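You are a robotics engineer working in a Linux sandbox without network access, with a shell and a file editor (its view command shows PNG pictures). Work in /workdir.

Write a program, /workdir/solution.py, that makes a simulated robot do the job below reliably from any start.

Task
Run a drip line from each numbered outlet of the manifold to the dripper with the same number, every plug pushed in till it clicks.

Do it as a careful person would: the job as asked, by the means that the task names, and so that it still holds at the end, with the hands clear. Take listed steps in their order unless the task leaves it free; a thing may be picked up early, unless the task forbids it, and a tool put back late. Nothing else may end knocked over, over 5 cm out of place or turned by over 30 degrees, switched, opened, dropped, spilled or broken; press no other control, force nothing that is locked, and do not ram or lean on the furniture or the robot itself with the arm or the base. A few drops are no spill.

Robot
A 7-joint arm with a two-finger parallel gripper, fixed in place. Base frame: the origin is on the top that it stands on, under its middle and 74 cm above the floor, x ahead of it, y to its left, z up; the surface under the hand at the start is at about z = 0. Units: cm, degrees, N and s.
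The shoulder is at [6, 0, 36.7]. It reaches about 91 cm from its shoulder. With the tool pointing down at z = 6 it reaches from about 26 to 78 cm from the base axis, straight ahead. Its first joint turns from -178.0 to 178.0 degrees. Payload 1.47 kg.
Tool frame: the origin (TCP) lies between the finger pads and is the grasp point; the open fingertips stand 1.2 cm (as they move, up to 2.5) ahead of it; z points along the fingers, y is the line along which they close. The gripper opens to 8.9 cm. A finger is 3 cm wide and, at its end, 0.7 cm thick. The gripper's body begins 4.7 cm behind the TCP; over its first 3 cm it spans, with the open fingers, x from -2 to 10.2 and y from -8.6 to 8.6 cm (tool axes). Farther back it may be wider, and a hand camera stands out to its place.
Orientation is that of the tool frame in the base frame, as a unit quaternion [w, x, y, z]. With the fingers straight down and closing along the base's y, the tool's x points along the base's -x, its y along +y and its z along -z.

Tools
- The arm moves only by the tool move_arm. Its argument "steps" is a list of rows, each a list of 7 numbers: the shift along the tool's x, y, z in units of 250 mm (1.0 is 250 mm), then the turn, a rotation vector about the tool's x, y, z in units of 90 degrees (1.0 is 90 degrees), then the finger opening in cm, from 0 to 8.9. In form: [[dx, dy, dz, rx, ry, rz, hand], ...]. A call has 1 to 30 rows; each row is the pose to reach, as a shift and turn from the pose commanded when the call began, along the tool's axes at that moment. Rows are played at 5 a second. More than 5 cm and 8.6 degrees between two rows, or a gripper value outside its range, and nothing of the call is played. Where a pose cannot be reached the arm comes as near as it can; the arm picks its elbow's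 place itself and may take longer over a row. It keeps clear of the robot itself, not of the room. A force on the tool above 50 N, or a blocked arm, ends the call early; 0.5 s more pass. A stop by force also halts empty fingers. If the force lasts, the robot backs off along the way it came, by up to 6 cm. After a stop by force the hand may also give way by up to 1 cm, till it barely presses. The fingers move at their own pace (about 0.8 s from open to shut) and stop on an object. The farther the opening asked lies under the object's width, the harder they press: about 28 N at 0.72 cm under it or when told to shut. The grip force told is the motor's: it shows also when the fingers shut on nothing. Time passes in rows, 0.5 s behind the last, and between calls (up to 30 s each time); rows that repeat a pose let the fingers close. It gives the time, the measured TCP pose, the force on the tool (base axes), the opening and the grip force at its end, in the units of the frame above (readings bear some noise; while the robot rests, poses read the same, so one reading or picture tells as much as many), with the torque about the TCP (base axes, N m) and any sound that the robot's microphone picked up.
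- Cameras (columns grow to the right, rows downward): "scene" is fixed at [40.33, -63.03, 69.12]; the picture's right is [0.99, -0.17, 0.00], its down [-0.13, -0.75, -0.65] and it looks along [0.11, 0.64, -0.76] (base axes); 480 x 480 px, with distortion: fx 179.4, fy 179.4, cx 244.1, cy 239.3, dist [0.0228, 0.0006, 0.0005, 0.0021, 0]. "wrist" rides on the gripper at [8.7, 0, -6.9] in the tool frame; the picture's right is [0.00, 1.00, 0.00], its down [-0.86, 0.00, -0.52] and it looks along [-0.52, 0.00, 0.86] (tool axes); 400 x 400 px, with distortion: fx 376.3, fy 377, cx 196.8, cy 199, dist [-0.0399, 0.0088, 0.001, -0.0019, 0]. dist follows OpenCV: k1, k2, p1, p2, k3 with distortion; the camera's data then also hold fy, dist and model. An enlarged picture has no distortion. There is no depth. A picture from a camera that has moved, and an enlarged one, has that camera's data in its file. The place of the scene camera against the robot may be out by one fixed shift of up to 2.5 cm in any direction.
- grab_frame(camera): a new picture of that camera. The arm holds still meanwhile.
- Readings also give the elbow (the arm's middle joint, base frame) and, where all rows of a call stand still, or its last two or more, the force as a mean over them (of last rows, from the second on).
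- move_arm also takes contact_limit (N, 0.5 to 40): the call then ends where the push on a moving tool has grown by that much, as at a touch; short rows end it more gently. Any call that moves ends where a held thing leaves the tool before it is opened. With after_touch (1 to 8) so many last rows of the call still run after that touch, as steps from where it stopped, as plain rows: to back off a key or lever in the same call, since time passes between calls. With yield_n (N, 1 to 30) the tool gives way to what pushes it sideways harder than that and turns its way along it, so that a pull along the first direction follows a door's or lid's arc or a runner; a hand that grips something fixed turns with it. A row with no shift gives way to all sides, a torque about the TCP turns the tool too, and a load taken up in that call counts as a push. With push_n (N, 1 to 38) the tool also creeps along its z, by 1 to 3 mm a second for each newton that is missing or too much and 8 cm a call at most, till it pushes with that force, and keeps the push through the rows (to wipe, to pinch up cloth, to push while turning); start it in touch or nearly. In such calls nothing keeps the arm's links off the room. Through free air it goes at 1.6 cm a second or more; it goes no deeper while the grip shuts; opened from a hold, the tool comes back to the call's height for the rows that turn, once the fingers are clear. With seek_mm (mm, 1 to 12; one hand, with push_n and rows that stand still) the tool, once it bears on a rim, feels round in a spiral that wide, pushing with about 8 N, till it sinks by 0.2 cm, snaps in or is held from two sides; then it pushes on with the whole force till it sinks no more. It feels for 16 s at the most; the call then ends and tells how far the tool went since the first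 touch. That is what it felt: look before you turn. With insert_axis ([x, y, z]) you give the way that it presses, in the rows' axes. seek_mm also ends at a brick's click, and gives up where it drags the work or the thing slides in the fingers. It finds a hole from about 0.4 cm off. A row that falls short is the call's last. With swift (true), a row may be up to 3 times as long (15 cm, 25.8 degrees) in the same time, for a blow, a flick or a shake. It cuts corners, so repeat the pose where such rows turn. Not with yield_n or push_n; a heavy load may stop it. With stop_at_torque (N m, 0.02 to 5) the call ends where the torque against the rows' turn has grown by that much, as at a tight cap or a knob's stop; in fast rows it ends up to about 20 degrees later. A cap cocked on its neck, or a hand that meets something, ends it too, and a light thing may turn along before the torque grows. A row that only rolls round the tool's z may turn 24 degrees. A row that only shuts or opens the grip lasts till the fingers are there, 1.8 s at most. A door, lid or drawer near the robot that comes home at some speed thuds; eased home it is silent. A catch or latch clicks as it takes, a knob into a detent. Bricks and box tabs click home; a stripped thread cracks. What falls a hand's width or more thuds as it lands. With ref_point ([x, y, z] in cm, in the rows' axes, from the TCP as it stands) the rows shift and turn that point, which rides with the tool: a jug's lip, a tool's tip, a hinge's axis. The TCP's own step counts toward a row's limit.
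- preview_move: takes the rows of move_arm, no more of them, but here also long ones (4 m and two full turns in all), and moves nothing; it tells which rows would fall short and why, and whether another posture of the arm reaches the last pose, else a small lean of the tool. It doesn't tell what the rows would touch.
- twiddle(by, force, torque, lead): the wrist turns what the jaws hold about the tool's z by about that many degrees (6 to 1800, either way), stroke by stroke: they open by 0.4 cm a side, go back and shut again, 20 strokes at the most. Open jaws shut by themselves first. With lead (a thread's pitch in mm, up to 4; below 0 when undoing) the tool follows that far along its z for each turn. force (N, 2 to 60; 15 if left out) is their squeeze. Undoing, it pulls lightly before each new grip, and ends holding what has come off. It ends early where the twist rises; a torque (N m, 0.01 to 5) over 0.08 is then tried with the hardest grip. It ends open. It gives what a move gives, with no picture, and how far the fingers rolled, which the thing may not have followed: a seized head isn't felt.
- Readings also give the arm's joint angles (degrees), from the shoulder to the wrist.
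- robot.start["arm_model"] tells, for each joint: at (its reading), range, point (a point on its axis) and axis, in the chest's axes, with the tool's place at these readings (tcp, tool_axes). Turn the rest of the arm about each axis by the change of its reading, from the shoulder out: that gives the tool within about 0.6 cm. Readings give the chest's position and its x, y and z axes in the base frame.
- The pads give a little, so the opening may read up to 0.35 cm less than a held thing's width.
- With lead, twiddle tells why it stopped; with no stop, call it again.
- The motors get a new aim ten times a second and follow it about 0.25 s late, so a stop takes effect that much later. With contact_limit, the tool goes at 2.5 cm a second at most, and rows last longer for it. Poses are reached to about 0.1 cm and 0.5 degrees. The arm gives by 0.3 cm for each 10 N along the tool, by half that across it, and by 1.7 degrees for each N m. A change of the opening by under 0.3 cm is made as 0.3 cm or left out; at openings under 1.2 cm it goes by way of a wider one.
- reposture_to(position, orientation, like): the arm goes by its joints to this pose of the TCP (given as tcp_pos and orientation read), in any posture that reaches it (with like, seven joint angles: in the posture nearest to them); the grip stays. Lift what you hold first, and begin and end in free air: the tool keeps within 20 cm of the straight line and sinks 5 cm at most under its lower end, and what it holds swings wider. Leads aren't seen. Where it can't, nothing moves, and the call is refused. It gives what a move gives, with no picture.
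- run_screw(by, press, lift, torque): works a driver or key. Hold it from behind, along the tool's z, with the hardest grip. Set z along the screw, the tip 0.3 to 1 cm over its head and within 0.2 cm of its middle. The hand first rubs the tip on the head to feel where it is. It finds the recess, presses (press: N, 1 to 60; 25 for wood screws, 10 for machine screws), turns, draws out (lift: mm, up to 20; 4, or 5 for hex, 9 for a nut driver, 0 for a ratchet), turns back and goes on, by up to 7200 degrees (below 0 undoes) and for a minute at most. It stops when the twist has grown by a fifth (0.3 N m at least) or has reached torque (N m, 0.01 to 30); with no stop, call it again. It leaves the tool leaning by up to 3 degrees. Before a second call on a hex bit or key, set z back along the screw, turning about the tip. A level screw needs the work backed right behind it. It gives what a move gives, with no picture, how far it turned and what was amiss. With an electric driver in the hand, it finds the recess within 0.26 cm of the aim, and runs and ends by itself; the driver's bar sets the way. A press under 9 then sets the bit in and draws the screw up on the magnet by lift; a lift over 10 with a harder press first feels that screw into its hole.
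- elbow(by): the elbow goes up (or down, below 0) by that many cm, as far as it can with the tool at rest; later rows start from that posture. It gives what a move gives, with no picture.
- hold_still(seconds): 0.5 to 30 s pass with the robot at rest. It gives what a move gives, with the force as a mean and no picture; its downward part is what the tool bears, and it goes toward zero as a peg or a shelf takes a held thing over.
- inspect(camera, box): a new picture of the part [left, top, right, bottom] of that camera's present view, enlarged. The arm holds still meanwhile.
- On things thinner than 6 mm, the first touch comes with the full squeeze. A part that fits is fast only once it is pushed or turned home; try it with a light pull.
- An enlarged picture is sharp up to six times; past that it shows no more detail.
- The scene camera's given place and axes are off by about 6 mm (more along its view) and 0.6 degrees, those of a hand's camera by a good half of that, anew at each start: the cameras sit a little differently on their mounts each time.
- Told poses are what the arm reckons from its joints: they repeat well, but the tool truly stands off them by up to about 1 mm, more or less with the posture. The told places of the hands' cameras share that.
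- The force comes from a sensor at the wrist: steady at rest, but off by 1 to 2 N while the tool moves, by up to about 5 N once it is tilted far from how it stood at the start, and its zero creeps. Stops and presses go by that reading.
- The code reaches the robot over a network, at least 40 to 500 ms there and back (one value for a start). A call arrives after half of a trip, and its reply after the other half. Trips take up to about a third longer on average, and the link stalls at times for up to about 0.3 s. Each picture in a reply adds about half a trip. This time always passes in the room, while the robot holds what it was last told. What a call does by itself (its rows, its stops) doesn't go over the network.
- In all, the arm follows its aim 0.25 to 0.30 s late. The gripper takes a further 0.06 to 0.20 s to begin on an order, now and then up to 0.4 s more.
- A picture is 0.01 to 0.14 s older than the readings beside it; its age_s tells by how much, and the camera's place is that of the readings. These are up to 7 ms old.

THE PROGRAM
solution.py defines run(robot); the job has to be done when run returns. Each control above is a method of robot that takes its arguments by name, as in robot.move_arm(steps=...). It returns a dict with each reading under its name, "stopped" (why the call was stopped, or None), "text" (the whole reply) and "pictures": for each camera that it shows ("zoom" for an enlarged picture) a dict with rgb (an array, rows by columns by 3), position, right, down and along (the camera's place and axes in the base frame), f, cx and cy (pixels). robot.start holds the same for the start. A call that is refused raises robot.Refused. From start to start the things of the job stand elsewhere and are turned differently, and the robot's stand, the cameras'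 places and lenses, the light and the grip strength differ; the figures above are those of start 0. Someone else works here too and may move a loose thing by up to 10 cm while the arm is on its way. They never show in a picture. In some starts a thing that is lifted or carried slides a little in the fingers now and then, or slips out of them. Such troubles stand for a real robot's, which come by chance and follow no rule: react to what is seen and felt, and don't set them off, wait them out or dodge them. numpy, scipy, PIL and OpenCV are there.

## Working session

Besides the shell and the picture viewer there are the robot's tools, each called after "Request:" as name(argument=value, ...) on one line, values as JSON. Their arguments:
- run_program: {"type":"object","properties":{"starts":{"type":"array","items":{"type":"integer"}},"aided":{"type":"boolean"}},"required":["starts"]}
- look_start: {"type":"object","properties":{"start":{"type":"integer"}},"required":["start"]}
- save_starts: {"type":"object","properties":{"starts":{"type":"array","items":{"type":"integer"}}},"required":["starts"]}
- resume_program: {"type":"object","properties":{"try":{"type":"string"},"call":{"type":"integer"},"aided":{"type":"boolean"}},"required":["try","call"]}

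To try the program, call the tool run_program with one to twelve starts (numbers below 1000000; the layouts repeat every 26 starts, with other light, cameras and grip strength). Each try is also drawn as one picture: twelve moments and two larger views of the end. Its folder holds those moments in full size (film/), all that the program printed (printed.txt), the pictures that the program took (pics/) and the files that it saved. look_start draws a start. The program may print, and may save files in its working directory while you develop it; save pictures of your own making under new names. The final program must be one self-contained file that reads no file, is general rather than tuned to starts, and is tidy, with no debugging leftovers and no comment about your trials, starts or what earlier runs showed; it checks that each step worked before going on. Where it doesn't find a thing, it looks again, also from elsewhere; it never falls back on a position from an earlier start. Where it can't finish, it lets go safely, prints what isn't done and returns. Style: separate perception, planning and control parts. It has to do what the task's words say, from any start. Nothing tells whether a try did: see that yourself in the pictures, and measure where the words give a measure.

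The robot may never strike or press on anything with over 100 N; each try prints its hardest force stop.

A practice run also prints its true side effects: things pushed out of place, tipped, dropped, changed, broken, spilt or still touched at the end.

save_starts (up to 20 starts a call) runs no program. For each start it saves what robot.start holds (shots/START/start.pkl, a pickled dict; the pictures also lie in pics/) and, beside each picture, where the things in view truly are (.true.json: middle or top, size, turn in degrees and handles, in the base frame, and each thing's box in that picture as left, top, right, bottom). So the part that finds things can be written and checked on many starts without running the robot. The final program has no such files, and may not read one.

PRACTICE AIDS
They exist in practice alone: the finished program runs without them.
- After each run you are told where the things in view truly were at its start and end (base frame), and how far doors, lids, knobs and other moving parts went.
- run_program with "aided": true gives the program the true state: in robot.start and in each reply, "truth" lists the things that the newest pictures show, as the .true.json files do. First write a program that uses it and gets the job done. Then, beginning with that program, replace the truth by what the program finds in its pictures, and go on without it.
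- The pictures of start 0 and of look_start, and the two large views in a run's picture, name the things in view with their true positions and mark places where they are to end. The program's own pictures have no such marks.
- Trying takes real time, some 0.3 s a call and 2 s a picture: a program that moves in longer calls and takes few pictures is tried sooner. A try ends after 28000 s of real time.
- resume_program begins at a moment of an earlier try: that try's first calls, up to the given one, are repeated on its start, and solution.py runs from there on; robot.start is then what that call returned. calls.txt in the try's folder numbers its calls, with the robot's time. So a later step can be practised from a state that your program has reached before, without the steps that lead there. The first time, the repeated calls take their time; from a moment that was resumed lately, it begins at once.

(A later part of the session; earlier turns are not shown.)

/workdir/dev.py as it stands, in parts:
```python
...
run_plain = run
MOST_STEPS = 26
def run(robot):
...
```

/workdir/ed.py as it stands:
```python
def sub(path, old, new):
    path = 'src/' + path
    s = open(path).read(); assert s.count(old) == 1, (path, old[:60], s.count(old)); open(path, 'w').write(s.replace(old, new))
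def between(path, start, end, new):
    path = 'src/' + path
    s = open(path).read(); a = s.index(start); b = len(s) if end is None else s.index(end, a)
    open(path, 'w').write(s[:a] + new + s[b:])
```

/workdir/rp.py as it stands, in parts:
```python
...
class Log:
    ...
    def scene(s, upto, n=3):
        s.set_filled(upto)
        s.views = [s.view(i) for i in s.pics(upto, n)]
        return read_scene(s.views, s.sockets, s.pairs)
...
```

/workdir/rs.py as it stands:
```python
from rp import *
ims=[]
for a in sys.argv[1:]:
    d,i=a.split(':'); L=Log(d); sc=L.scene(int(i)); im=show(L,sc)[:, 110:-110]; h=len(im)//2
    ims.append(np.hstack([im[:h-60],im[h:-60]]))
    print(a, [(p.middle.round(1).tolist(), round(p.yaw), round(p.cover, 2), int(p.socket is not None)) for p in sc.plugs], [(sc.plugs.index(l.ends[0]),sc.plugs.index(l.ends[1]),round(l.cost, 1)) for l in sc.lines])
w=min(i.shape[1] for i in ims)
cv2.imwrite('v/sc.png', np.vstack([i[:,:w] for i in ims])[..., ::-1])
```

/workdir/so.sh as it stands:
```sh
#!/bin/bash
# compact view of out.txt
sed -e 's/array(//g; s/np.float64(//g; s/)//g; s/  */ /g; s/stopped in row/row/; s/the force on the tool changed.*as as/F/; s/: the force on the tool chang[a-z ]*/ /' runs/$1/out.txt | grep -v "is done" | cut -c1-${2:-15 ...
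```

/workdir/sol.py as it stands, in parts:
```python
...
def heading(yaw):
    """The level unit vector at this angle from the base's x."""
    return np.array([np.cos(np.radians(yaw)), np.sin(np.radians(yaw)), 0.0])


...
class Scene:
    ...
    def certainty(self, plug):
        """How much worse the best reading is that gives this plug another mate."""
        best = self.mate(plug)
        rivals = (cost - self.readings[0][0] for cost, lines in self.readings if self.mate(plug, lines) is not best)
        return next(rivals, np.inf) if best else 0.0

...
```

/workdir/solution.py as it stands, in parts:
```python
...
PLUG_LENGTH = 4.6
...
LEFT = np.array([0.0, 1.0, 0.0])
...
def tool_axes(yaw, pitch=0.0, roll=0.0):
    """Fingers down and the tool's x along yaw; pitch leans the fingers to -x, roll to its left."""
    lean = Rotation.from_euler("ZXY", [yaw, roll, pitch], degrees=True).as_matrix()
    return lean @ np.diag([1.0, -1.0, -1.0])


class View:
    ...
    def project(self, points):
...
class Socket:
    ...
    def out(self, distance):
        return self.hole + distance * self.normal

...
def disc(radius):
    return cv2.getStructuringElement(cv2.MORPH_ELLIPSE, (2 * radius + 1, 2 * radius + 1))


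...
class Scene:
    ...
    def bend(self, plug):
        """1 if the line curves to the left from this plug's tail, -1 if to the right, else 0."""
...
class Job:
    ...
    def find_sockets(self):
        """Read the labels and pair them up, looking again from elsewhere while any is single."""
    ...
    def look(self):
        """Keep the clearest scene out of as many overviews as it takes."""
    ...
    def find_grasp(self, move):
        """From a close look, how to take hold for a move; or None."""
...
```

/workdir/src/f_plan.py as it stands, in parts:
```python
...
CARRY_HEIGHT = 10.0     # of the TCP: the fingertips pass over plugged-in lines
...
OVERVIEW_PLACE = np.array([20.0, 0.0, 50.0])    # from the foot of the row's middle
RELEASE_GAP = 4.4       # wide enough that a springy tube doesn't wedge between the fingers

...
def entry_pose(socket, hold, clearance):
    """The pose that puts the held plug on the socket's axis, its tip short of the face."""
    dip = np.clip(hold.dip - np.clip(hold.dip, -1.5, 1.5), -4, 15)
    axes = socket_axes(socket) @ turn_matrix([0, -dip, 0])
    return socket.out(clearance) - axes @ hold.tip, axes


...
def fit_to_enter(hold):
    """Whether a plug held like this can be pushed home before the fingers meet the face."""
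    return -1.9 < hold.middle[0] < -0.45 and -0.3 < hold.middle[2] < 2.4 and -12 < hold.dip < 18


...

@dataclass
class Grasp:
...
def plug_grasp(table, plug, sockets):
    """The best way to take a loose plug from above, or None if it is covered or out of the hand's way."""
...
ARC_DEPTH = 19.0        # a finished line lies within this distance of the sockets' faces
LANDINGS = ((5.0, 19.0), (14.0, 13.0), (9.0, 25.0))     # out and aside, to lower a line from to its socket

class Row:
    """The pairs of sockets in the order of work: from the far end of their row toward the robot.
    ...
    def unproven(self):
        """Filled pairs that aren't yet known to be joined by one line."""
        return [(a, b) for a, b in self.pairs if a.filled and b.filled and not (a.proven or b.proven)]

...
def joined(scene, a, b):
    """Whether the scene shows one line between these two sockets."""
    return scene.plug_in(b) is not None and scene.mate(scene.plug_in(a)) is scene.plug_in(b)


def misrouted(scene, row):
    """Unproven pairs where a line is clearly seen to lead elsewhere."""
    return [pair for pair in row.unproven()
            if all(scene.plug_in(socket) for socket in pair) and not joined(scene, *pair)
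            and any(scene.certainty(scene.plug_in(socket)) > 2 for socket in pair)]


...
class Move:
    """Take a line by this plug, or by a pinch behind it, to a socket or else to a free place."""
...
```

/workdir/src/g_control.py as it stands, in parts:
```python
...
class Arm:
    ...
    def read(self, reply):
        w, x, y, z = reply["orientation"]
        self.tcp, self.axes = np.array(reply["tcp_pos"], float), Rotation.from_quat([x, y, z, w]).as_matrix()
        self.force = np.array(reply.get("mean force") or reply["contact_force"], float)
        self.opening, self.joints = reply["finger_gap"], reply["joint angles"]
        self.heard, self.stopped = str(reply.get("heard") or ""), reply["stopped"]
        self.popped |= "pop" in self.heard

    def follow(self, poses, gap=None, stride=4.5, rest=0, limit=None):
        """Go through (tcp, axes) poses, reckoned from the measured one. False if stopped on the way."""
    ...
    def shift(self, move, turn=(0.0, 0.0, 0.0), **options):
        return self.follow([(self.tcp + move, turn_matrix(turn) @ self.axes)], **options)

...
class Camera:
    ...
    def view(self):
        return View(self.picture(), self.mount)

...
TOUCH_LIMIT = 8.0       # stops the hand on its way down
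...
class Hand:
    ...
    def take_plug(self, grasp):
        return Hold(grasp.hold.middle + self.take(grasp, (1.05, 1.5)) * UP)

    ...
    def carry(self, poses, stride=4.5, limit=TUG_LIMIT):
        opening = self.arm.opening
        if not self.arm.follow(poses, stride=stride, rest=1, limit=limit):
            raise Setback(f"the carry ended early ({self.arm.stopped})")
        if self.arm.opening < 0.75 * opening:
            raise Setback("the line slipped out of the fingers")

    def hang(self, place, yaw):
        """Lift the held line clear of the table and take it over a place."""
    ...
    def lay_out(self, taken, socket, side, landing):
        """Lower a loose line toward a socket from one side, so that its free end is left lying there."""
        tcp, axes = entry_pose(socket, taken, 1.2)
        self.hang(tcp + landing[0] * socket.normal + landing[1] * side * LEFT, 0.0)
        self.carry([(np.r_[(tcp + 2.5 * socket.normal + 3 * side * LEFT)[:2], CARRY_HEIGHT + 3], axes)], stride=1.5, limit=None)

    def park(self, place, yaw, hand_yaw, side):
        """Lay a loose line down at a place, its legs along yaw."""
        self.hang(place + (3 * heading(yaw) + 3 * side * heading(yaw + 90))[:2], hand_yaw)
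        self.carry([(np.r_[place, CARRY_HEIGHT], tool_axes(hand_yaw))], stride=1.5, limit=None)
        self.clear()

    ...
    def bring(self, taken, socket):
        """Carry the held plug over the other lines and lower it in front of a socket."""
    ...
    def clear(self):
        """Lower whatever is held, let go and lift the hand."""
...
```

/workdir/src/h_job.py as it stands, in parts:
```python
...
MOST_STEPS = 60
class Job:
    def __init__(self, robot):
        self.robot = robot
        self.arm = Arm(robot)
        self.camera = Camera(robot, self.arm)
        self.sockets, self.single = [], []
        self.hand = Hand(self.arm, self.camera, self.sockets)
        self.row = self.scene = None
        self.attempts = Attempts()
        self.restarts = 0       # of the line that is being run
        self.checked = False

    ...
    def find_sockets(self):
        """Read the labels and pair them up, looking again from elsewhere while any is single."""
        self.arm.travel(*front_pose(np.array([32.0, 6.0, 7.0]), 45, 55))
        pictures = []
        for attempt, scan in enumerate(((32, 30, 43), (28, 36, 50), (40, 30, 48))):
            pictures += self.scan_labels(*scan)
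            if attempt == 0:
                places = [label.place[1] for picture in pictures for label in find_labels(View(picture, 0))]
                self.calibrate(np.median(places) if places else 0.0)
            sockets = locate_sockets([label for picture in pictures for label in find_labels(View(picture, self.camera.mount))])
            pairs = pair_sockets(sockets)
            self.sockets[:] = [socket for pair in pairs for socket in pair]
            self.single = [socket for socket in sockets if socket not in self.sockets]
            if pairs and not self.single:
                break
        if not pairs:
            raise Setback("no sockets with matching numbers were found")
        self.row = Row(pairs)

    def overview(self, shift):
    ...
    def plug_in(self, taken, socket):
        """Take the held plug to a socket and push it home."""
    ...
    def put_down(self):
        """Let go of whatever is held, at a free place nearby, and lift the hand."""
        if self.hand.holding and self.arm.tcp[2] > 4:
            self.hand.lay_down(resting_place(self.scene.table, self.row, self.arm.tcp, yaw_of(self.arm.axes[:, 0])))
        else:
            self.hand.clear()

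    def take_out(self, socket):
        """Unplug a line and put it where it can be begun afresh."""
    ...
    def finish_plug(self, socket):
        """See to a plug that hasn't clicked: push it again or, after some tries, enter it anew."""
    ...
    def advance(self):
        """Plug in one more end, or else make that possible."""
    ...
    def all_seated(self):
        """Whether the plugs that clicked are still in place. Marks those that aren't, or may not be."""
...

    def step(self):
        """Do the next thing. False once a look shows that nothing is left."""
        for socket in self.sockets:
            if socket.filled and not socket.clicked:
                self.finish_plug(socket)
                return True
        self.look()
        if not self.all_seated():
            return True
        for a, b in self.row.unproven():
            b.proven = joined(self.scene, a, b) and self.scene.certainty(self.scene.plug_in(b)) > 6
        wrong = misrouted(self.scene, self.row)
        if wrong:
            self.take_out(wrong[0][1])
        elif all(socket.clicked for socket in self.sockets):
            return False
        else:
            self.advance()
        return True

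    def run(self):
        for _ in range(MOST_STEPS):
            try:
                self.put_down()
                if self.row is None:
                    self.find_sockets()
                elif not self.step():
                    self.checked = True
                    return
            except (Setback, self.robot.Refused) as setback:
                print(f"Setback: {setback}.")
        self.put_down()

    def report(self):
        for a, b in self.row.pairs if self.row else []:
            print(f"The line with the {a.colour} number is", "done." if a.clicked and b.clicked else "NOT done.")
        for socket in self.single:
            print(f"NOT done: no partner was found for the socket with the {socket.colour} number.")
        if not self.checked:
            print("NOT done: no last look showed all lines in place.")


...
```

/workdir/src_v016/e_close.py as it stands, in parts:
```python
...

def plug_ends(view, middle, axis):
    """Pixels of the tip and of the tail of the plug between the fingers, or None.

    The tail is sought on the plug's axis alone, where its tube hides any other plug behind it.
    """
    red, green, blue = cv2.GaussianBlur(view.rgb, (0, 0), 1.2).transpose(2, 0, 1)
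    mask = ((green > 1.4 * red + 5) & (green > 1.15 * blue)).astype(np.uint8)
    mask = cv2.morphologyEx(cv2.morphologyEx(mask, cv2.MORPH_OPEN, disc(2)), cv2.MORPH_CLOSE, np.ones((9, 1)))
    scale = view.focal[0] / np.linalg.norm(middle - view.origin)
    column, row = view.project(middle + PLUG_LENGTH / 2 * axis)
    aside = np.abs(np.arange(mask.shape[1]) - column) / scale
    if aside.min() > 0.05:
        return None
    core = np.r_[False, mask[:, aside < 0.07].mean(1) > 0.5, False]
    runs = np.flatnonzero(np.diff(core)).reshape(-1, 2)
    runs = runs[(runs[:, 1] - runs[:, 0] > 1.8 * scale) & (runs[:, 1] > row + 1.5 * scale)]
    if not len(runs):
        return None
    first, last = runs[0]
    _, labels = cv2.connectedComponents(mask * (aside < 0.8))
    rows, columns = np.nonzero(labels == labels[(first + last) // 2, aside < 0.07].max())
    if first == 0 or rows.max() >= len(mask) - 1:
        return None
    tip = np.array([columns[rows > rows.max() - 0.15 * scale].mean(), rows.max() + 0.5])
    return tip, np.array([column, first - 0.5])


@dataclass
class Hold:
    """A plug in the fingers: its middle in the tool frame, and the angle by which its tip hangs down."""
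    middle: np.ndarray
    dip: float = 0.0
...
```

```bash
cd /workdir && python3 - <<'EOF'
from ed import *
between('e_close.py','def plug_ends','@dataclass','''def plug_ends(view, middle, axis):
    """Pixels of the tip and of the tail of the plug between the fingers, or None.

    The tail is sought on the plug's axis alone, where its tube hides any other plug behind it.
    The tip is sought in the bright part alone, since a hole near it takes on a dark green.
    """
    red, green, blue = cv2.GaussianBlur(view.rgb, (0, 0), 1.2).transpose(2, 0, 1)
    mask = ((green > 1.4 * red + 5) & (green > 1.15 * blue)).astype(np.uint8)
    mask = cv2.morphologyEx(cv2.morphologyEx(mask, cv2.MORPH_OPEN, disc(2)), cv2.MORPH_CLOSE, np.ones((9, 1)))
    scale = view.focal[0] / np.linalg.norm(middle - view.origin)
    column, row = view.project(middle + PLUG_LENGTH / 2 * axis)
    aside = np.abs(np.arange(mask.shape[1]) - column) / scale
    if aside.min() > 0.05:
        return None
    core = np.r_[False, mask[:, aside < 0.07].mean(1) > 0.5, False]
    runs = np.flatnonzero(np.diff(core)).reshape(-1, 2)
    runs = runs[(runs[:, 1] - runs[:, 0] > 1.8 * scale) & (runs[:, 1] > row + 1.5 * scale)]
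    if not len(runs):
        return None
    first, last = runs[0]
    _, labels = cv2.connectedComponents(mask * (aside < 0.8))
    plug = labels == labels[(first + last) // 2, aside < 0.07].max()
    bright = (plug & (green > 0.47 * np.percentile(green[plug], 75))).astype(np.uint8)
    rows, columns = np.nonzero(cv2.morphologyEx(bright, cv2.MORPH_OPEN, disc(2)))
    if first == 0 or not len(rows) or rows.max() >= len(mask) - 1:
        return None
    tip = np.array([columns[rows > rows.max() - 0.15 * scale].mean(), rows.max() + 0.5])
    return tip, np.array([column, first - 0.5])


''')
sub('f_plan.py','-0.3 < hold.middle[2] < 2.4','-0.3 < hold.middle[2] < 2.55')
sub('f_plan.py','RELEASE_GAP = 4.4 ','STAND_OFF = 1.7         # of a held plug\'s tip from the face, where the hole is looked at\nRELEASE_GAP = 4.4 ')
s=open('src/g_control.py').read().replace('entry_pose(socket, taken, 1.2)','entry_pose(socket, taken, STAND_OFF)'); open('src/g_control.py','w').write(s)
EOF
cat > exp_land.py <<'EOF'

def run_plain(robot):
    job = Job(robot); job.find_sockets(); arm, hand, row = job.arm, job.hand, job.row
    way = row.way
    def snap(tag, ref):
        r = robot.grab_frame(camera='scene')
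        pl = [t for t in r['truth'] if 'plug' in t['name']]
        new = [t for t in pl if np.linalg.norm(np.array(t['centre']) - arm.tcp) > 4 and all(np.linalg.norm(np.array(t['centre']) - o) > 0.7 for o in rest)]
        print('EXP', tag, len(REC.log) - 1, [(np.round((np.array(t['centre'])[:2] - ref[:2]) * [1, way], 1).tolist(), way * (t.get('yaw', 0) - 90), t.get('tilt')) for t in new])
    job.look(); scene = job.scene
    opts = [p for l in scene.lines for p in l.ends if plug_grasp(scene.table, p, job.sockets) is not None and scene.bend(p) == way]
    p = max(opts, key=lambda o: way * o.middle[1])
    taken = hand.take_plug(job.find_grasp(Move(p, 0.0)))
    socket = row.pairs[3][0]
    hand.hang(socket.out(14) + 13 * way * LEFT, 0.0)
    r = robot.grab_frame(camera='scene')
    rest = [np.array(t['centre']) for t in r['truth'] if 'plug' in t['name'] and t['centre'][2] < 1.5]
    socket = row.pairs[4][0]
    for landing in ((14, 13), (18, 14), (14, 18), (19, 19), (20, 9), (11, 22)):
        hand.lay_out(taken, socket, way, landing)
        hand.bring(taken, socket)
        snap('land %s' % (landing,), socket.hole)
        arm.shift(3 * socket.normal)
    place = row.pairs[4][1].out(10)[:2] + [0, way * 3]
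    for off in ((0, 0), (-4, -2), (-7, -4), (-4, -7), (-9, 0), (0, -7)):
        hand.hang(place + np.array(off) * [1, way], 0.0)
        hand.carry([(np.r_[place, CARRY_HEIGHT], tool_axes(0))], stride=1.5, limit=None)
        arm.follow([(np.r_[arm.tcp[:2], 3.1], arm.axes)], stride=0.5, limit=0.6 * TOUCH_LIMIT)
        snap('park %s' % (off,), place)
    hand.clear()
EOF
./build.sh dev && cat exp_land.py >> solution.py && grep -n "run_plain" solution.py
```

```text
1866:run_plain = run
1871:    try: run_plain(REC)
1879:def run_plain(robot):
```

Request:
run_program(starts=[0,5,7,2], aided=true)

```text
start 0: the program ran to its end; ended at 447 s after 93 calls; force stops 0; side effects: none; picture: runs/019_start0/film.png
truly, at the start (base frame, cm): drip line middle [50.3, -34.2, 0.8]; drip line plug middle [42.8, -43.4, 0.8], turned 130.0 degrees; drip line plug middle [39.3, -38.8, 0.8], turned 123.0 degrees; drip line middle [49.8, -31.3, 0.5]; drip line plug middle [37.6, -30.6, 0.7], turned 72.0 degrees; drip line plug middle [42.2, -21.1, 0.7], turned 49.0 degrees; drip line middle [49.2, -6.7, 0.3]; drip line plug middle [40.6, -14.6, 0.7], turned 120.0 degrees; drip line plug middle [38.1, -10.3, 0.7], turned 120.0 degrees; drip line middle [44.6, 6.5, 0.4]; drip line plug middle [36.7, -1.1, 0.7], turned 120.0 degrees; drip line middle [62.1, 13.9, 0.3]; drip line plug middle [51.4, 9.0, 0.7], turned 103.0 degrees; drip line plug middle [50.3, 13.8, 0.7], turned 103.0 degrees
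truly, at the end (base frame, cm): drip line middle [50.3, -34.2, 0.8]; drip line plug middle [42.8, -43.4, 0.8], turned 130.0 degrees; drip line plug middle [39.3, -38.8, 0.8], turned 123.0 degrees; drip line middle [49.8, -31.3, 0.5]; drip line plug middle [37.6, -30.6, 0.7], turned 72.0 degrees; drip line plug middle [42.2, -21.1, 0.7], turned 49.0 degrees; drip line middle [49.0, -6.7, 0.3]; drip line plug middle [40.5, -14.6, 0.7], turned 120.0 degrees; drip line plug middle [37.9, -10.4, 0.7], turned 121.0 degrees; drip line middle [44.6, 6.5, 0.4]; drip line plug middle [36.7, -1.1, 0.7], turned 120.0 degrees; drip line middle [52.1, 26.0, 0.3]; drip line plug middle [40.5, 24.1, 0.7], turned 86.0 degrees; drip line plug middle [41.1, 30.9, 0.7], turned 78.0 degrees
done 0 setbacks 0 pinches 0 parks 0

start 5: the program ran to its end; ended at 469 s after 101 calls; force stops 0; side effects: none; picture: runs/019_start5/film.png
truly, at the start (base frame, cm): drip line middle [43.8, -2.2, 0.3]; drip line plug middle [33.1, 2.6, 0.7], turned 53.0 degrees; drip line plug middle [36.1, 6.6, 0.7], turned 53.0 degrees; drip line middle [49.4, 30.2, 0.3]; drip line plug middle [39.8, 23.5, 0.7], turned 112.0 degrees; drip line plug middle [37.9, 28.1, 0.7], turned 112.0 degrees; drip line middle [47.7, 40.4, 0.3]; drip line plug middle [38.1, 34.0, 0.7], turned 109.0 degrees; drip line plug middle [35.9, 38.7, 0.7], turned 110.0 degrees; drip line middle [54.2, 46.0, 0.6]; drip line plug middle [42.7, 44.9, 0.8], turned 85.0 degrees; drip line plug middle [42.9, 48.1, 0.7], turned 91.0 degrees; drip line middle [54.7, 58.2, 0.3]; drip line plug middle [43.0, 57.2, 0.7], turned 82.0 degrees; drip line plug middle [43.7, 62.2, 0.7], turned 82.0 degrees
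truly, at the end (base frame, cm): drip line middle [52.0, 0.2, 0.3]; drip line plug middle [41.3, -5.5, 0.7], turned 106.0 degrees; drip line plug middle [40.2, 1.9, 0.7], turned 95.0 degrees; drip line middle [49.4, 30.2, 0.3]; drip line plug middle [39.8, 23.5, 0.7], turned 112.0 degrees; drip line plug middle [37.9, 28.1, 0.7], turned 112.0 degrees; drip line middle [47.7, 40.4, 0.3]; drip line plug middle [38.1, 34.0, 0.7], turned 109.0 degrees; drip line plug middle [35.9, 38.7, 0.7], turned 110.0 degrees; drip line middle [54.2, 46.0, 0.6]; drip line plug middle [42.7, 44.9, 0.8], turned 85.0 degrees; drip line plug middle [42.9, 48.1, 0.7], turned 91.0 degrees; drip line middle [54.7, 58.2, 0.3]; drip line plug middle [43.0, 57.2, 0.7], turned 82.0 degrees; drip line plug middle [43.7, 62.2, 0.7], turned 82.0 degrees
done 0 setbacks 0 pinches 0 parks 0

start 7: the program ran to its end; ended at 448 s after 93 calls; force stops 0; side effects: none; picture: runs/019_start7/film.png
truly, at the start (base frame, cm): drip line middle [51.7, -60.7, 0.3]; drip line plug middle [40.0, -60.8, 0.7], turned 78.0 degrees; drip line plug middle [41.0, -55.9, 0.7], turned 78.0 degrees; drip line middle [55.6, -39.8, 0.3]; drip line plug middle [44.9, -35.0, 0.7], turned 54.0 degrees; drip line plug middle [47.9, -31.0, 0.7], turned 54.0 degrees; drip line middle [47.9, -19.3, 0.3]; drip line plug middle [38.6, -26.3, 0.7], turned 115.0 degrees; drip line plug middle [36.8, -22.6, 0.7], turned 119.0 degrees; drip line middle [49.7, -14.6, 0.6]; drip line plug middle [37.9, -13.6, 0.8], turned 73.0 degrees; drip line plug middle [39.8, -8.1, 0.7], turned 70.0 degrees; drip line middle [63.0, -6.6, 0.3]; drip line plug middle [51.9, -2.9, 0.7], turned 59.0 degrees;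 drip line plug middle [54.5, 1.4, 0.7], turned 59.0 degrees
truly, at the end (base frame, cm): drip line middle [47.9, -19.3, 0.3]; drip line plug middle [38.6, -26.3, 0.7], turned 115.0 degrees; drip line plug middle [36.8, -22.6, 0.7], turned 119.0 degrees; drip line middle [49.7, -14.6, 0.6]; drip line plug middle [37.9, -13.6, 0.8], turned 73.0 degrees; drip line plug middle [39.8, -8.1, 0.7], turned 70.0 degrees; drip line middle [52.1, 16.0, 0.3]; drip line plug middle [40.4, 14.1, 0.7], turned 87.0 degrees; drip line plug middle [41.1, 20.9, 0.7], turned 78.0 degrees
done 0 setbacks 0 pinches 0 parks 0

start 2: the program ran to its end; ended at 472 s after 110 calls; force stops 0; side effects: none; picture: runs/019_start2/film.png
truly, at the start (base frame, cm): drip line middle [56.3, 2.9, 0.4]; drip line plug middle [45.5, -1.4, 0.9], turned 99.0 degrees; drip line plug middle [44.6, 3.2, 0.7], turned 101.0 degrees; drip line middle [43.0, -2.8, 0.3]; drip line plug middle [31.4, -1.5, 0.7], turned 71.0 degrees; drip line plug middle [33.0, 3.3, 0.7], turned 71.0 degrees; drip line middle [48.4, 15.7, 0.3]; drip line plug middle [37.4, 11.7, 0.7], turned 98.0 degrees; drip line plug middle [36.7, 16.7, 0.7], turned 98.0 degrees; drip line middle [53.8, 32.4, 0.3]; drip line plug middle [42.2, 33.8, 0.7], turned 71.0 degrees; drip line plug middle [43.8, 38.5, 0.7], turned 71.0 degrees; drip line middle [54.1, 55.7, 0.3]; drip line plug middle [44.5, 49.0, 0.7], turned 113.0 degrees; drip line plug middle [42.6, 53.6, 0.7], turned 113.0 degrees
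truly, at the end (base frame, cm): drip line middle [52.2, -9.9, 0.5]; drip line plug middle [41.2, -14.9, 0.7], turned 103.0 degrees; drip line plug middle [40.5, -8.0, 0.8], turned 92.0 degrees; drip line middle [43.0, -2.8, 0.3]; drip line plug middle [31.4, -1.4, 0.7], turned 72.0 degrees; drip line plug middle [33.0, 3.3, 0.7], turned 71.0 degrees; drip line middle [47.9, 16.2, 0.3]; drip line plug middle [37.0, 11.6, 0.7], turned 100.0 degrees; drip line middle [53.8, 32.4, 0.3]; drip line middle [54.1, 55.7, 0.3]
done 0 setbacks 0 pinches 0 parks 0
```

```bash
cd /workdir; for s in 0 5 7 2; do echo "== $s"; grep -E "EXP|Setback|STOP|Error|REFUSED" runs/019_start$s/out.txt | cut -c1-200; done
```

```text
== 0
EXP land (14, 13) 41 [([17.9, 18.4], -70.0, 89)]
EXP land (18, 14) 46 [([18.0, 18.3], -72.0, 89)]
EXP land (14, 18) 51 [([17.3, 19.5], -69.0, 88)]
EXP land (19, 19) 56 [([17.5, 19.0], -69.0, 89)]
EXP land (20, 9) 61 [([18.3, 17.8], -73.0, 90)]
EXP land (11, 22) 66 [([16.8, 20.0], -69.0, 87)]
EXP park (0, 0) 71 [([1.7, 10.4], -29.0, 90)]
EXP park (-4, -2) 75 [([0.1, 8.0], -18.0, 90)]
EXP park (-7, -4) 79 [([-1.0, 6.0], -8.0, 90)]
EXP park (-4, -7) 83 [([-1.1, 5.8], -7.0, 90)]
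EXP park (-9, 0) 87 [([-0.6, 7.5], -13.0, 90)]
EXP park (0, -7) 91 [([-0.4, 6.8], -12.0, 90)]
== 5
EXP land (14, 13) 47 [([14.3, 16.4], -63.0, 90)]
EXP land (18, 14) 54 [([15.0, 16.5], -65.0, 90)]
EXP land (14, 18) 59 [([13.7, 16.6], -61.0, 90)]
EXP land (19, 19) 64 [([14.2, 16.5], -63.0, 90)]
EXP land (20, 9) 69 [([15.2, 16.1], -67.0, 90)]
EXP land (11, 22) 74 [([12.7, 16.6], -58.0, 90)]
EXP park (0, 0) 79 [([1.5, 10.6], -29.0, 90)]
EXP park (-4, -2) 83 [([-0.3, 8.5], -18.0, 90)]
EXP park (-7, -4) 87 [([-1.2, 6.2], -8.0, 90)]
EXP park (-4, -7) 91 [([-1.3, 5.9], -8.0, 90)]
EXP park (-9, 0) 95 [([-1.2, 7.8], -13.0, 90)]
EXP park (0, -7) 99 [([-0.3, 7.5], -16.0, 90)]
== 7
EXP land (14, 13) 41 [([14.0, 16.3], -62.0, 90)]
EXP land (18, 14) 46 [([14.4, 16.3], -64.0, 90)]
EXP land (14, 18) 51 [([13.3, 16.4], -60.0, 90)]
EXP land (19, 19) 56 [([13.9, 16.4], -62.0, 90)]
EXP land (20, 9) 61 [([16.1, 16.6], -69.0, 90)]
EXP land (11, 22) 66 [([12.4, 16.4], -57.0, 90)]
EXP park (0, 0) 71 [([1.5, 10.1], -28.0, 90)]
EXP park (-4, -2) 75 [([-0.0, 8.1], -18.0, 90)]
EXP park (-7, -4) 79 [([-1.1, 6.1], -8.0, 90)]
EXP park (-4, -7) 83 [([-1.2, 5.5], -5.0, 90)]
EXP park (-9, 0) 87 [([-0.8, 7.6], -13.0, 90)]
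EXP park (0, -7) 91 [([-0.5, 6.9], -12.0, 90)]
== 2
EXP land (14, 13) 58 [([18.1, 18.4], -71.0, 90)]
EXP land (18, 14) 63 [([18.1, 18.1], -71.0, 90)]
EXP land (14, 18) 68 [([19.2, 20.1], -79.0, 88)]
EXP land (19, 19) 73 [([19.1, 19.8], -77.0, 89)]
EXP land (20, 9) 78 [([18.8, 17.8], -73.0, 90)]
EXP land (11, 22) 83 [([19.7, 21.9], -83.0, 88)]
EXP park (0, 0) 88 [([1.2, 10.2], -27.0, 90)]
EXP park (-4, -2) 92 [([0.0, 8.1], -18.0, 90)]
EXP park (-7, -4) 96 [([-1.4, 6.1], -7.0, 90)]
EXP park (-4, -7) 100 [([-1.3, 5.3], -6.0, 90)]
EXP park (-9, 0) 104 [([-0.9, 7.5], -13.0, 90)]
EXP park (0, -7) 108 [([-0.5, 6.9], -13.0, 90)]
```

```bash
cd /workdir && grep -h "Setback" runs/01[3-8]_start*/out.txt | sed 's/[0-9.]\+/N/g' | cut -c1-120 | sort | uniq -c | sort -rn; grep -l "slipped\|left the\|leaves" runs/0*_start*/out.txt | tr '\n' ' '; echo; ./so.sh 018_start0 150 | sed -n '/\[267\]/,/\[383\]/p' | grep -v "find_hole\|tip_miss\|seat_depth"
```

```text
     77 Setback: no line was found to go on withN
     30 Setback: the carry ended early (stopped in row N: the force on the tool changed by as much as was asked; the commanded p
     17 Setback: the plug doesn't sit well in the fingersN
     10 Setback: the fingers met something on their way downN
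      4 Setback: no line could be takenN
      2 Setback: the plug isn't where it wasN
      2 Setback: the fingers closed to N cm, which isn't what was to be takenN
      2 Setback: the arm was stopped in free airN
runs/016_start4/out.txt 
 [267] read_scene ('t=567', 10, [6.4, 4.5, 3.4, 3.1, 3.1], [13.5, 13.5, 18.2, 18.2, 13.5, 13.5]
 [267] opening_moves ['pinch [48. 29.] 12 45', 'pinch [57. 23.] 129 46', 'pinch [60. 25.] 111 46']
 [269] tube_grasp ([48.34, 28.79, 2.59], 0.010000000000000002
 [272] take ([48.34, 28.79, 2.59], 1.6, 0.01, 'short', 0.0, 0.48
 [272] parking_place [49.92 35.93]
 [275] STOP row 9 [49.96, 36.1, 7.02] [0.5, -0.2, 1.0]
 [284] read_scene ('t=621', 9, [6.7, 5.1, 2.8, 8.5], [17.3, 17.3, 17.5, 17.5, 19.0, 19.0]
 [284] opening_moves ['pinch [58. 39.] 37 46', 'park [54. 38.] 37 47', 'pinch [55. 34.] -59 50']
 [286] tube_grasp ([58.7 , 37.67, 2.59], 0.0
 [289] take ([58.7 , 37.67, 2.59], 1.6, 0.0, 'short', 0.0, 0.48
 [289] parking_place [46.17 17.93]
 [301] read_scene ('t=681', 10, [6.1, 4.7, 2.7, 5.1, 3.7], [14.9, 14.9, 18.5, 18.5, 14.9, 14.9]
 [301] opening_moves ['pinch [40. 19.] -6 52', 'pinch [41. 21.] -5 53', 'pinch [44. 35.] -132 60']
 [303] tube_grasp ([40.32, 18.82, 2.59], 0.0
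 [306] take ([40.32, 18.82, 2.59], 1.6, 0.0, 'short', 0.0, 0.48
 [306] parking_place [49.67 20.93]
 [318] read_scene ('t=742', 10, [6.9, 4.9, 3.1, 5.2, 3.0], [14.1, 14.1, 18.6, 18.6, 14.1, 14.1]
 [318] opening_moves ['in [44. 21.] 1 0', 'park [44. 21.] 1 50', 'park [43. 25.] -3 50']
 [320] find_again ([43.76, 20.82], 4, 0.9, [-0.01, -0.15]
 [323] take ([44.75, 20.89, 2.7 ], 2.3, 0.0, 'short', 0.0, 1.2
 [327] measure_hold ([-1.1 , 0.03, 1.83], [-0.1 , 0.03, -0.17], -4.3
 [337] heard snap [11.0, 0.9, 1.7]
 [348] read_scene ('t=816', 10, [5.7, 4.1, 7.1, 3.1, 5.0], [12.5, 12.5, 19.9, 19.9, 8.2, 8.2, 8.2]
 [348] closing_moves (['in [45. 2.] -76 0', 'pinch [46. -2.] -76 14'], [12.9, 17.5]
 [350] find_again ([44.56, 2.14], -75, 0.92, [ 0.05, -0.33]
 [355] take ([44.82, 1.17, 2.7 ], 2.3, 0.0, 'short', 0.0, 1.36
 [357] measure_hold ([-1.17, 0. , 1.82], [-0.17, 0. , -0.18], -3.7
 [367] heard snap [11.7, -0.2, -0.9]
 [378] read_scene ('t=872', 10, [6.7, 5.3, 6.6, 3.2, 5.2], [16.8, 16.8, 17.3, 17.3, 11.4, 11.4, 11.4, 11.4]
 [378] opening_moves ['pinch [44. 32.] -133 50', 'pinch [44. 35.] -132 50']
 [380] tube_grasp ([44.59, 31.25, 2.59], 0.0
 [383] take ([44.59, 31.25, 2.59], 1.6, 0.0, 'short', 0.0, 0.44
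```

```bash
cd /workdir && grep -B6 -A8 "slipped\|left the\|leaves" runs/016_start4/out.txt | cut -c1-220; python3 rs.py 018_start0:267 018_start0:284 018_start0:301 >/dev/null; python3 - <<'EOF'
import cv2
im=cv2.imread('/workdir/v/sc.png'); print(im.shape)
EOF
```

```text
Setback: the arm was stopped in free air.
   [308] read_scene ('t=533', 10, [5.9, 9.0, 4.1, 10.5], [8.0, 8.0, 0.0, 7.2, 7.2, 4.2, 4.2])
   [314] read_scene ('t=544', 10, [6.6, 9.0, 12.7, 2.6, 3.8], [13.1, 13.1, 10.1, 8.3, 8.3, 10.5, 10.5])
   [316] find_again (array([41.67, 39.48]), -55, 0.93, array([ 0.02, -0.12]))
   [318] STOP stopped in row 14: the force on the tool chan [42.21, 38.93, 3.15] [-1.0, 1.1, 2.3]
Setback: the fingers closed to 0.36 cm, which isn't what was to be taken.
   [320] STOP stopped in row 1: the held thing left the too [42.44, 38.91, 3.67] [-0.4, 0.5, 0.5]
   [329] read_scene ('t=572', 10, [5.9, 9.5, 4.0, 9.9], [7.6, 7.6, 0.0, 7.3, 7.3, 4.9, 4.9])
   [335] read_scene ('t=583', 10, [6.4, 10.4, 13.5, 3.6, 4.4], [11.1, 11.1, 6.2, 5.8, 5.8, 7.6, 7.6])
   [337] find_again (array([41.85, 39.56]), -55, 0.93, array([ 0.04, -0.12]))
   [339] STOP stopped in row 14: the force on the tool chan [42.43, 38.99, 3.19] [-1.5, 1.2, 2.3]
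Setback: the fingers closed to 0.75 cm, which isn't what was to be taken.
   [341] STOP stopped in row 1: the force on the tool chang [42.77, 39.0, 3.65] [-0.6, -1.3, 9.3]
   [350] read_scene ('t=609', 10, [6.6, 10.6, 4.8, 9.8], [9.1, 9.1, 0.0, 7.8, 7.8, 6.0, 6.0])
   [356] read_scene ('t=620', 10, [7.2, 9.1, 11.9, 3.1, 4.1], [11.3, 11.3, 10.0, 8.7, 8.7, 10.0, 10.0])
(1092, 1482, 3)
```

View /workdir/v/sc.png

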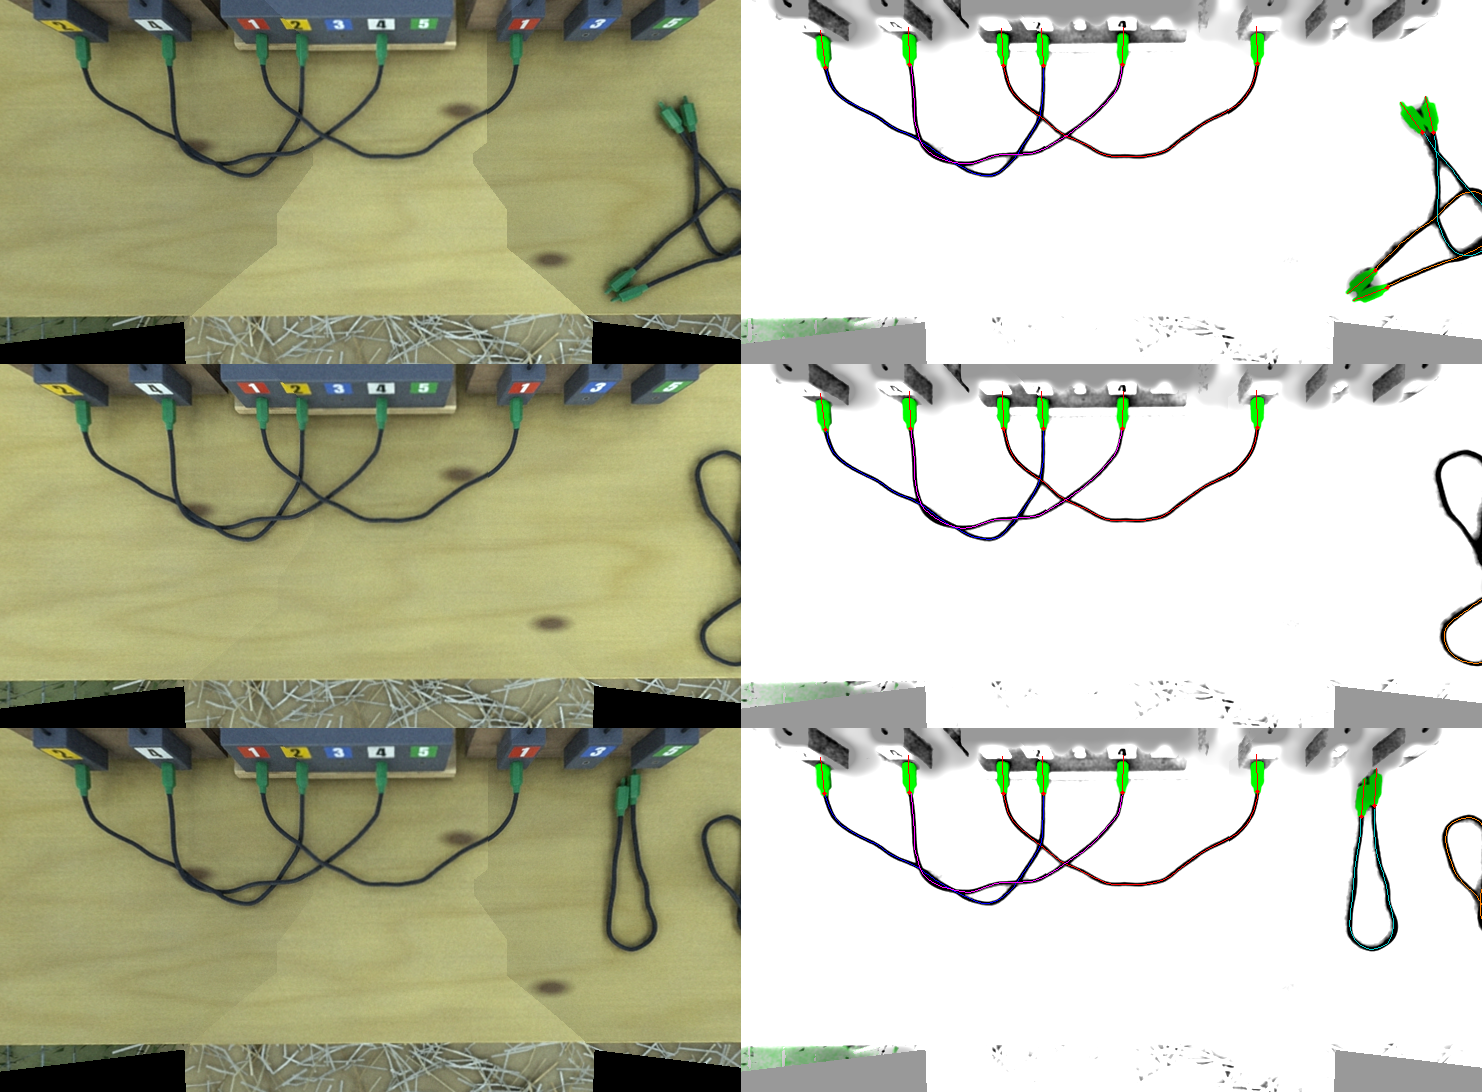

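```bash
cd /workdir && grep -h "find_hole" runs/01[3-8]_start*/out.txt | grep -c None; grep -h "find_hole" runs/01[3-8]_start*/out.txt | wc -l; python3 - <<'EOF'
from ed import *
sub('f_plan.py','LANDINGS = ((5.0, 19.0), (14.0, 13.0), (9.0, 25.0))  ','LANDINGS = ((20.0, 9.0), (14.0, 18.0), (24.0, 5.0))  ')
sub('g_control.py','''        """Lay a loose line down at a place, its legs along yaw."""
        self.hang(place + (3 * heading(yaw) + 3 * side * heading(yaw + 90))[:2], hand_yaw)''','''        """Lay a loose line down at a place, its legs along yaw. Coming down slantwise keeps them close."""
        self.hang(place - (7 * heading(yaw) + 4 * side * heading(yaw + 90))[:2], hand_yaw)''')
between('h_job.py','    def run(self):','    def report','''    def attempt(self, action):
        """Do something. Gives its result, or None after a setback."""
        try:
            return action()
        except (Setback, self.robot.Refused, ValueError, cv2.error) as setback:
            print(f"Setback: {setback}.")
            return None

    def run(self):
        for _ in range(3):
            if self.row is None:
                self.row = self.attempt(self.find_sockets)
        for _ in range(MOST_STEPS if self.row else 0):
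            self.finished = bool(self.attempt(self.step))
            if self.finished:
                return
            self.attempt(self.put_down)

''')
sub('h_job.py','        self.row = Row(pairs)\n','        return Row(pairs)\n')
sub('h_job.py','self.checked = False','self.finished = False')
sub('h_job.py','if not self.checked:','if not self.finished:')
between('h_job.py','    def step(self):','    def attempt','''    def step(self):
        """Do the next thing. True once a look shows that nothing is left."""
        self.put_down()
        for socket in self.sockets:
            if socket.filled and not socket.clicked:
                self.finish_plug(socket)
                return False
        self.look()
        if not self.all_seated():
            return False
        for a, b in self.row.unproven():
            b.proven = joined(self.scene, a, b) and self.scene.certainty(self.scene.plug_in(b)) > 6
        wrong = misrouted(self.scene, self.row)
        if wrong:
            self.take_out(wrong[0][1])
        elif all(socket.clicked for socket in self.sockets):
            return True
        else:
            self.advance()
        return False

''')
sub('h_job.py','''            if self.finished:
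                return
            self.attempt(self.put_down)
''','''            if self.finished:
                return
        self.attempt(self.put_down)
''')
s=open('dev.py').read().replace('MOST_STEPS = 26','MOST_STEPS = 32'); open('dev.py','w').write(s)
EOF
./build.sh dev
```

```text
8
167
```

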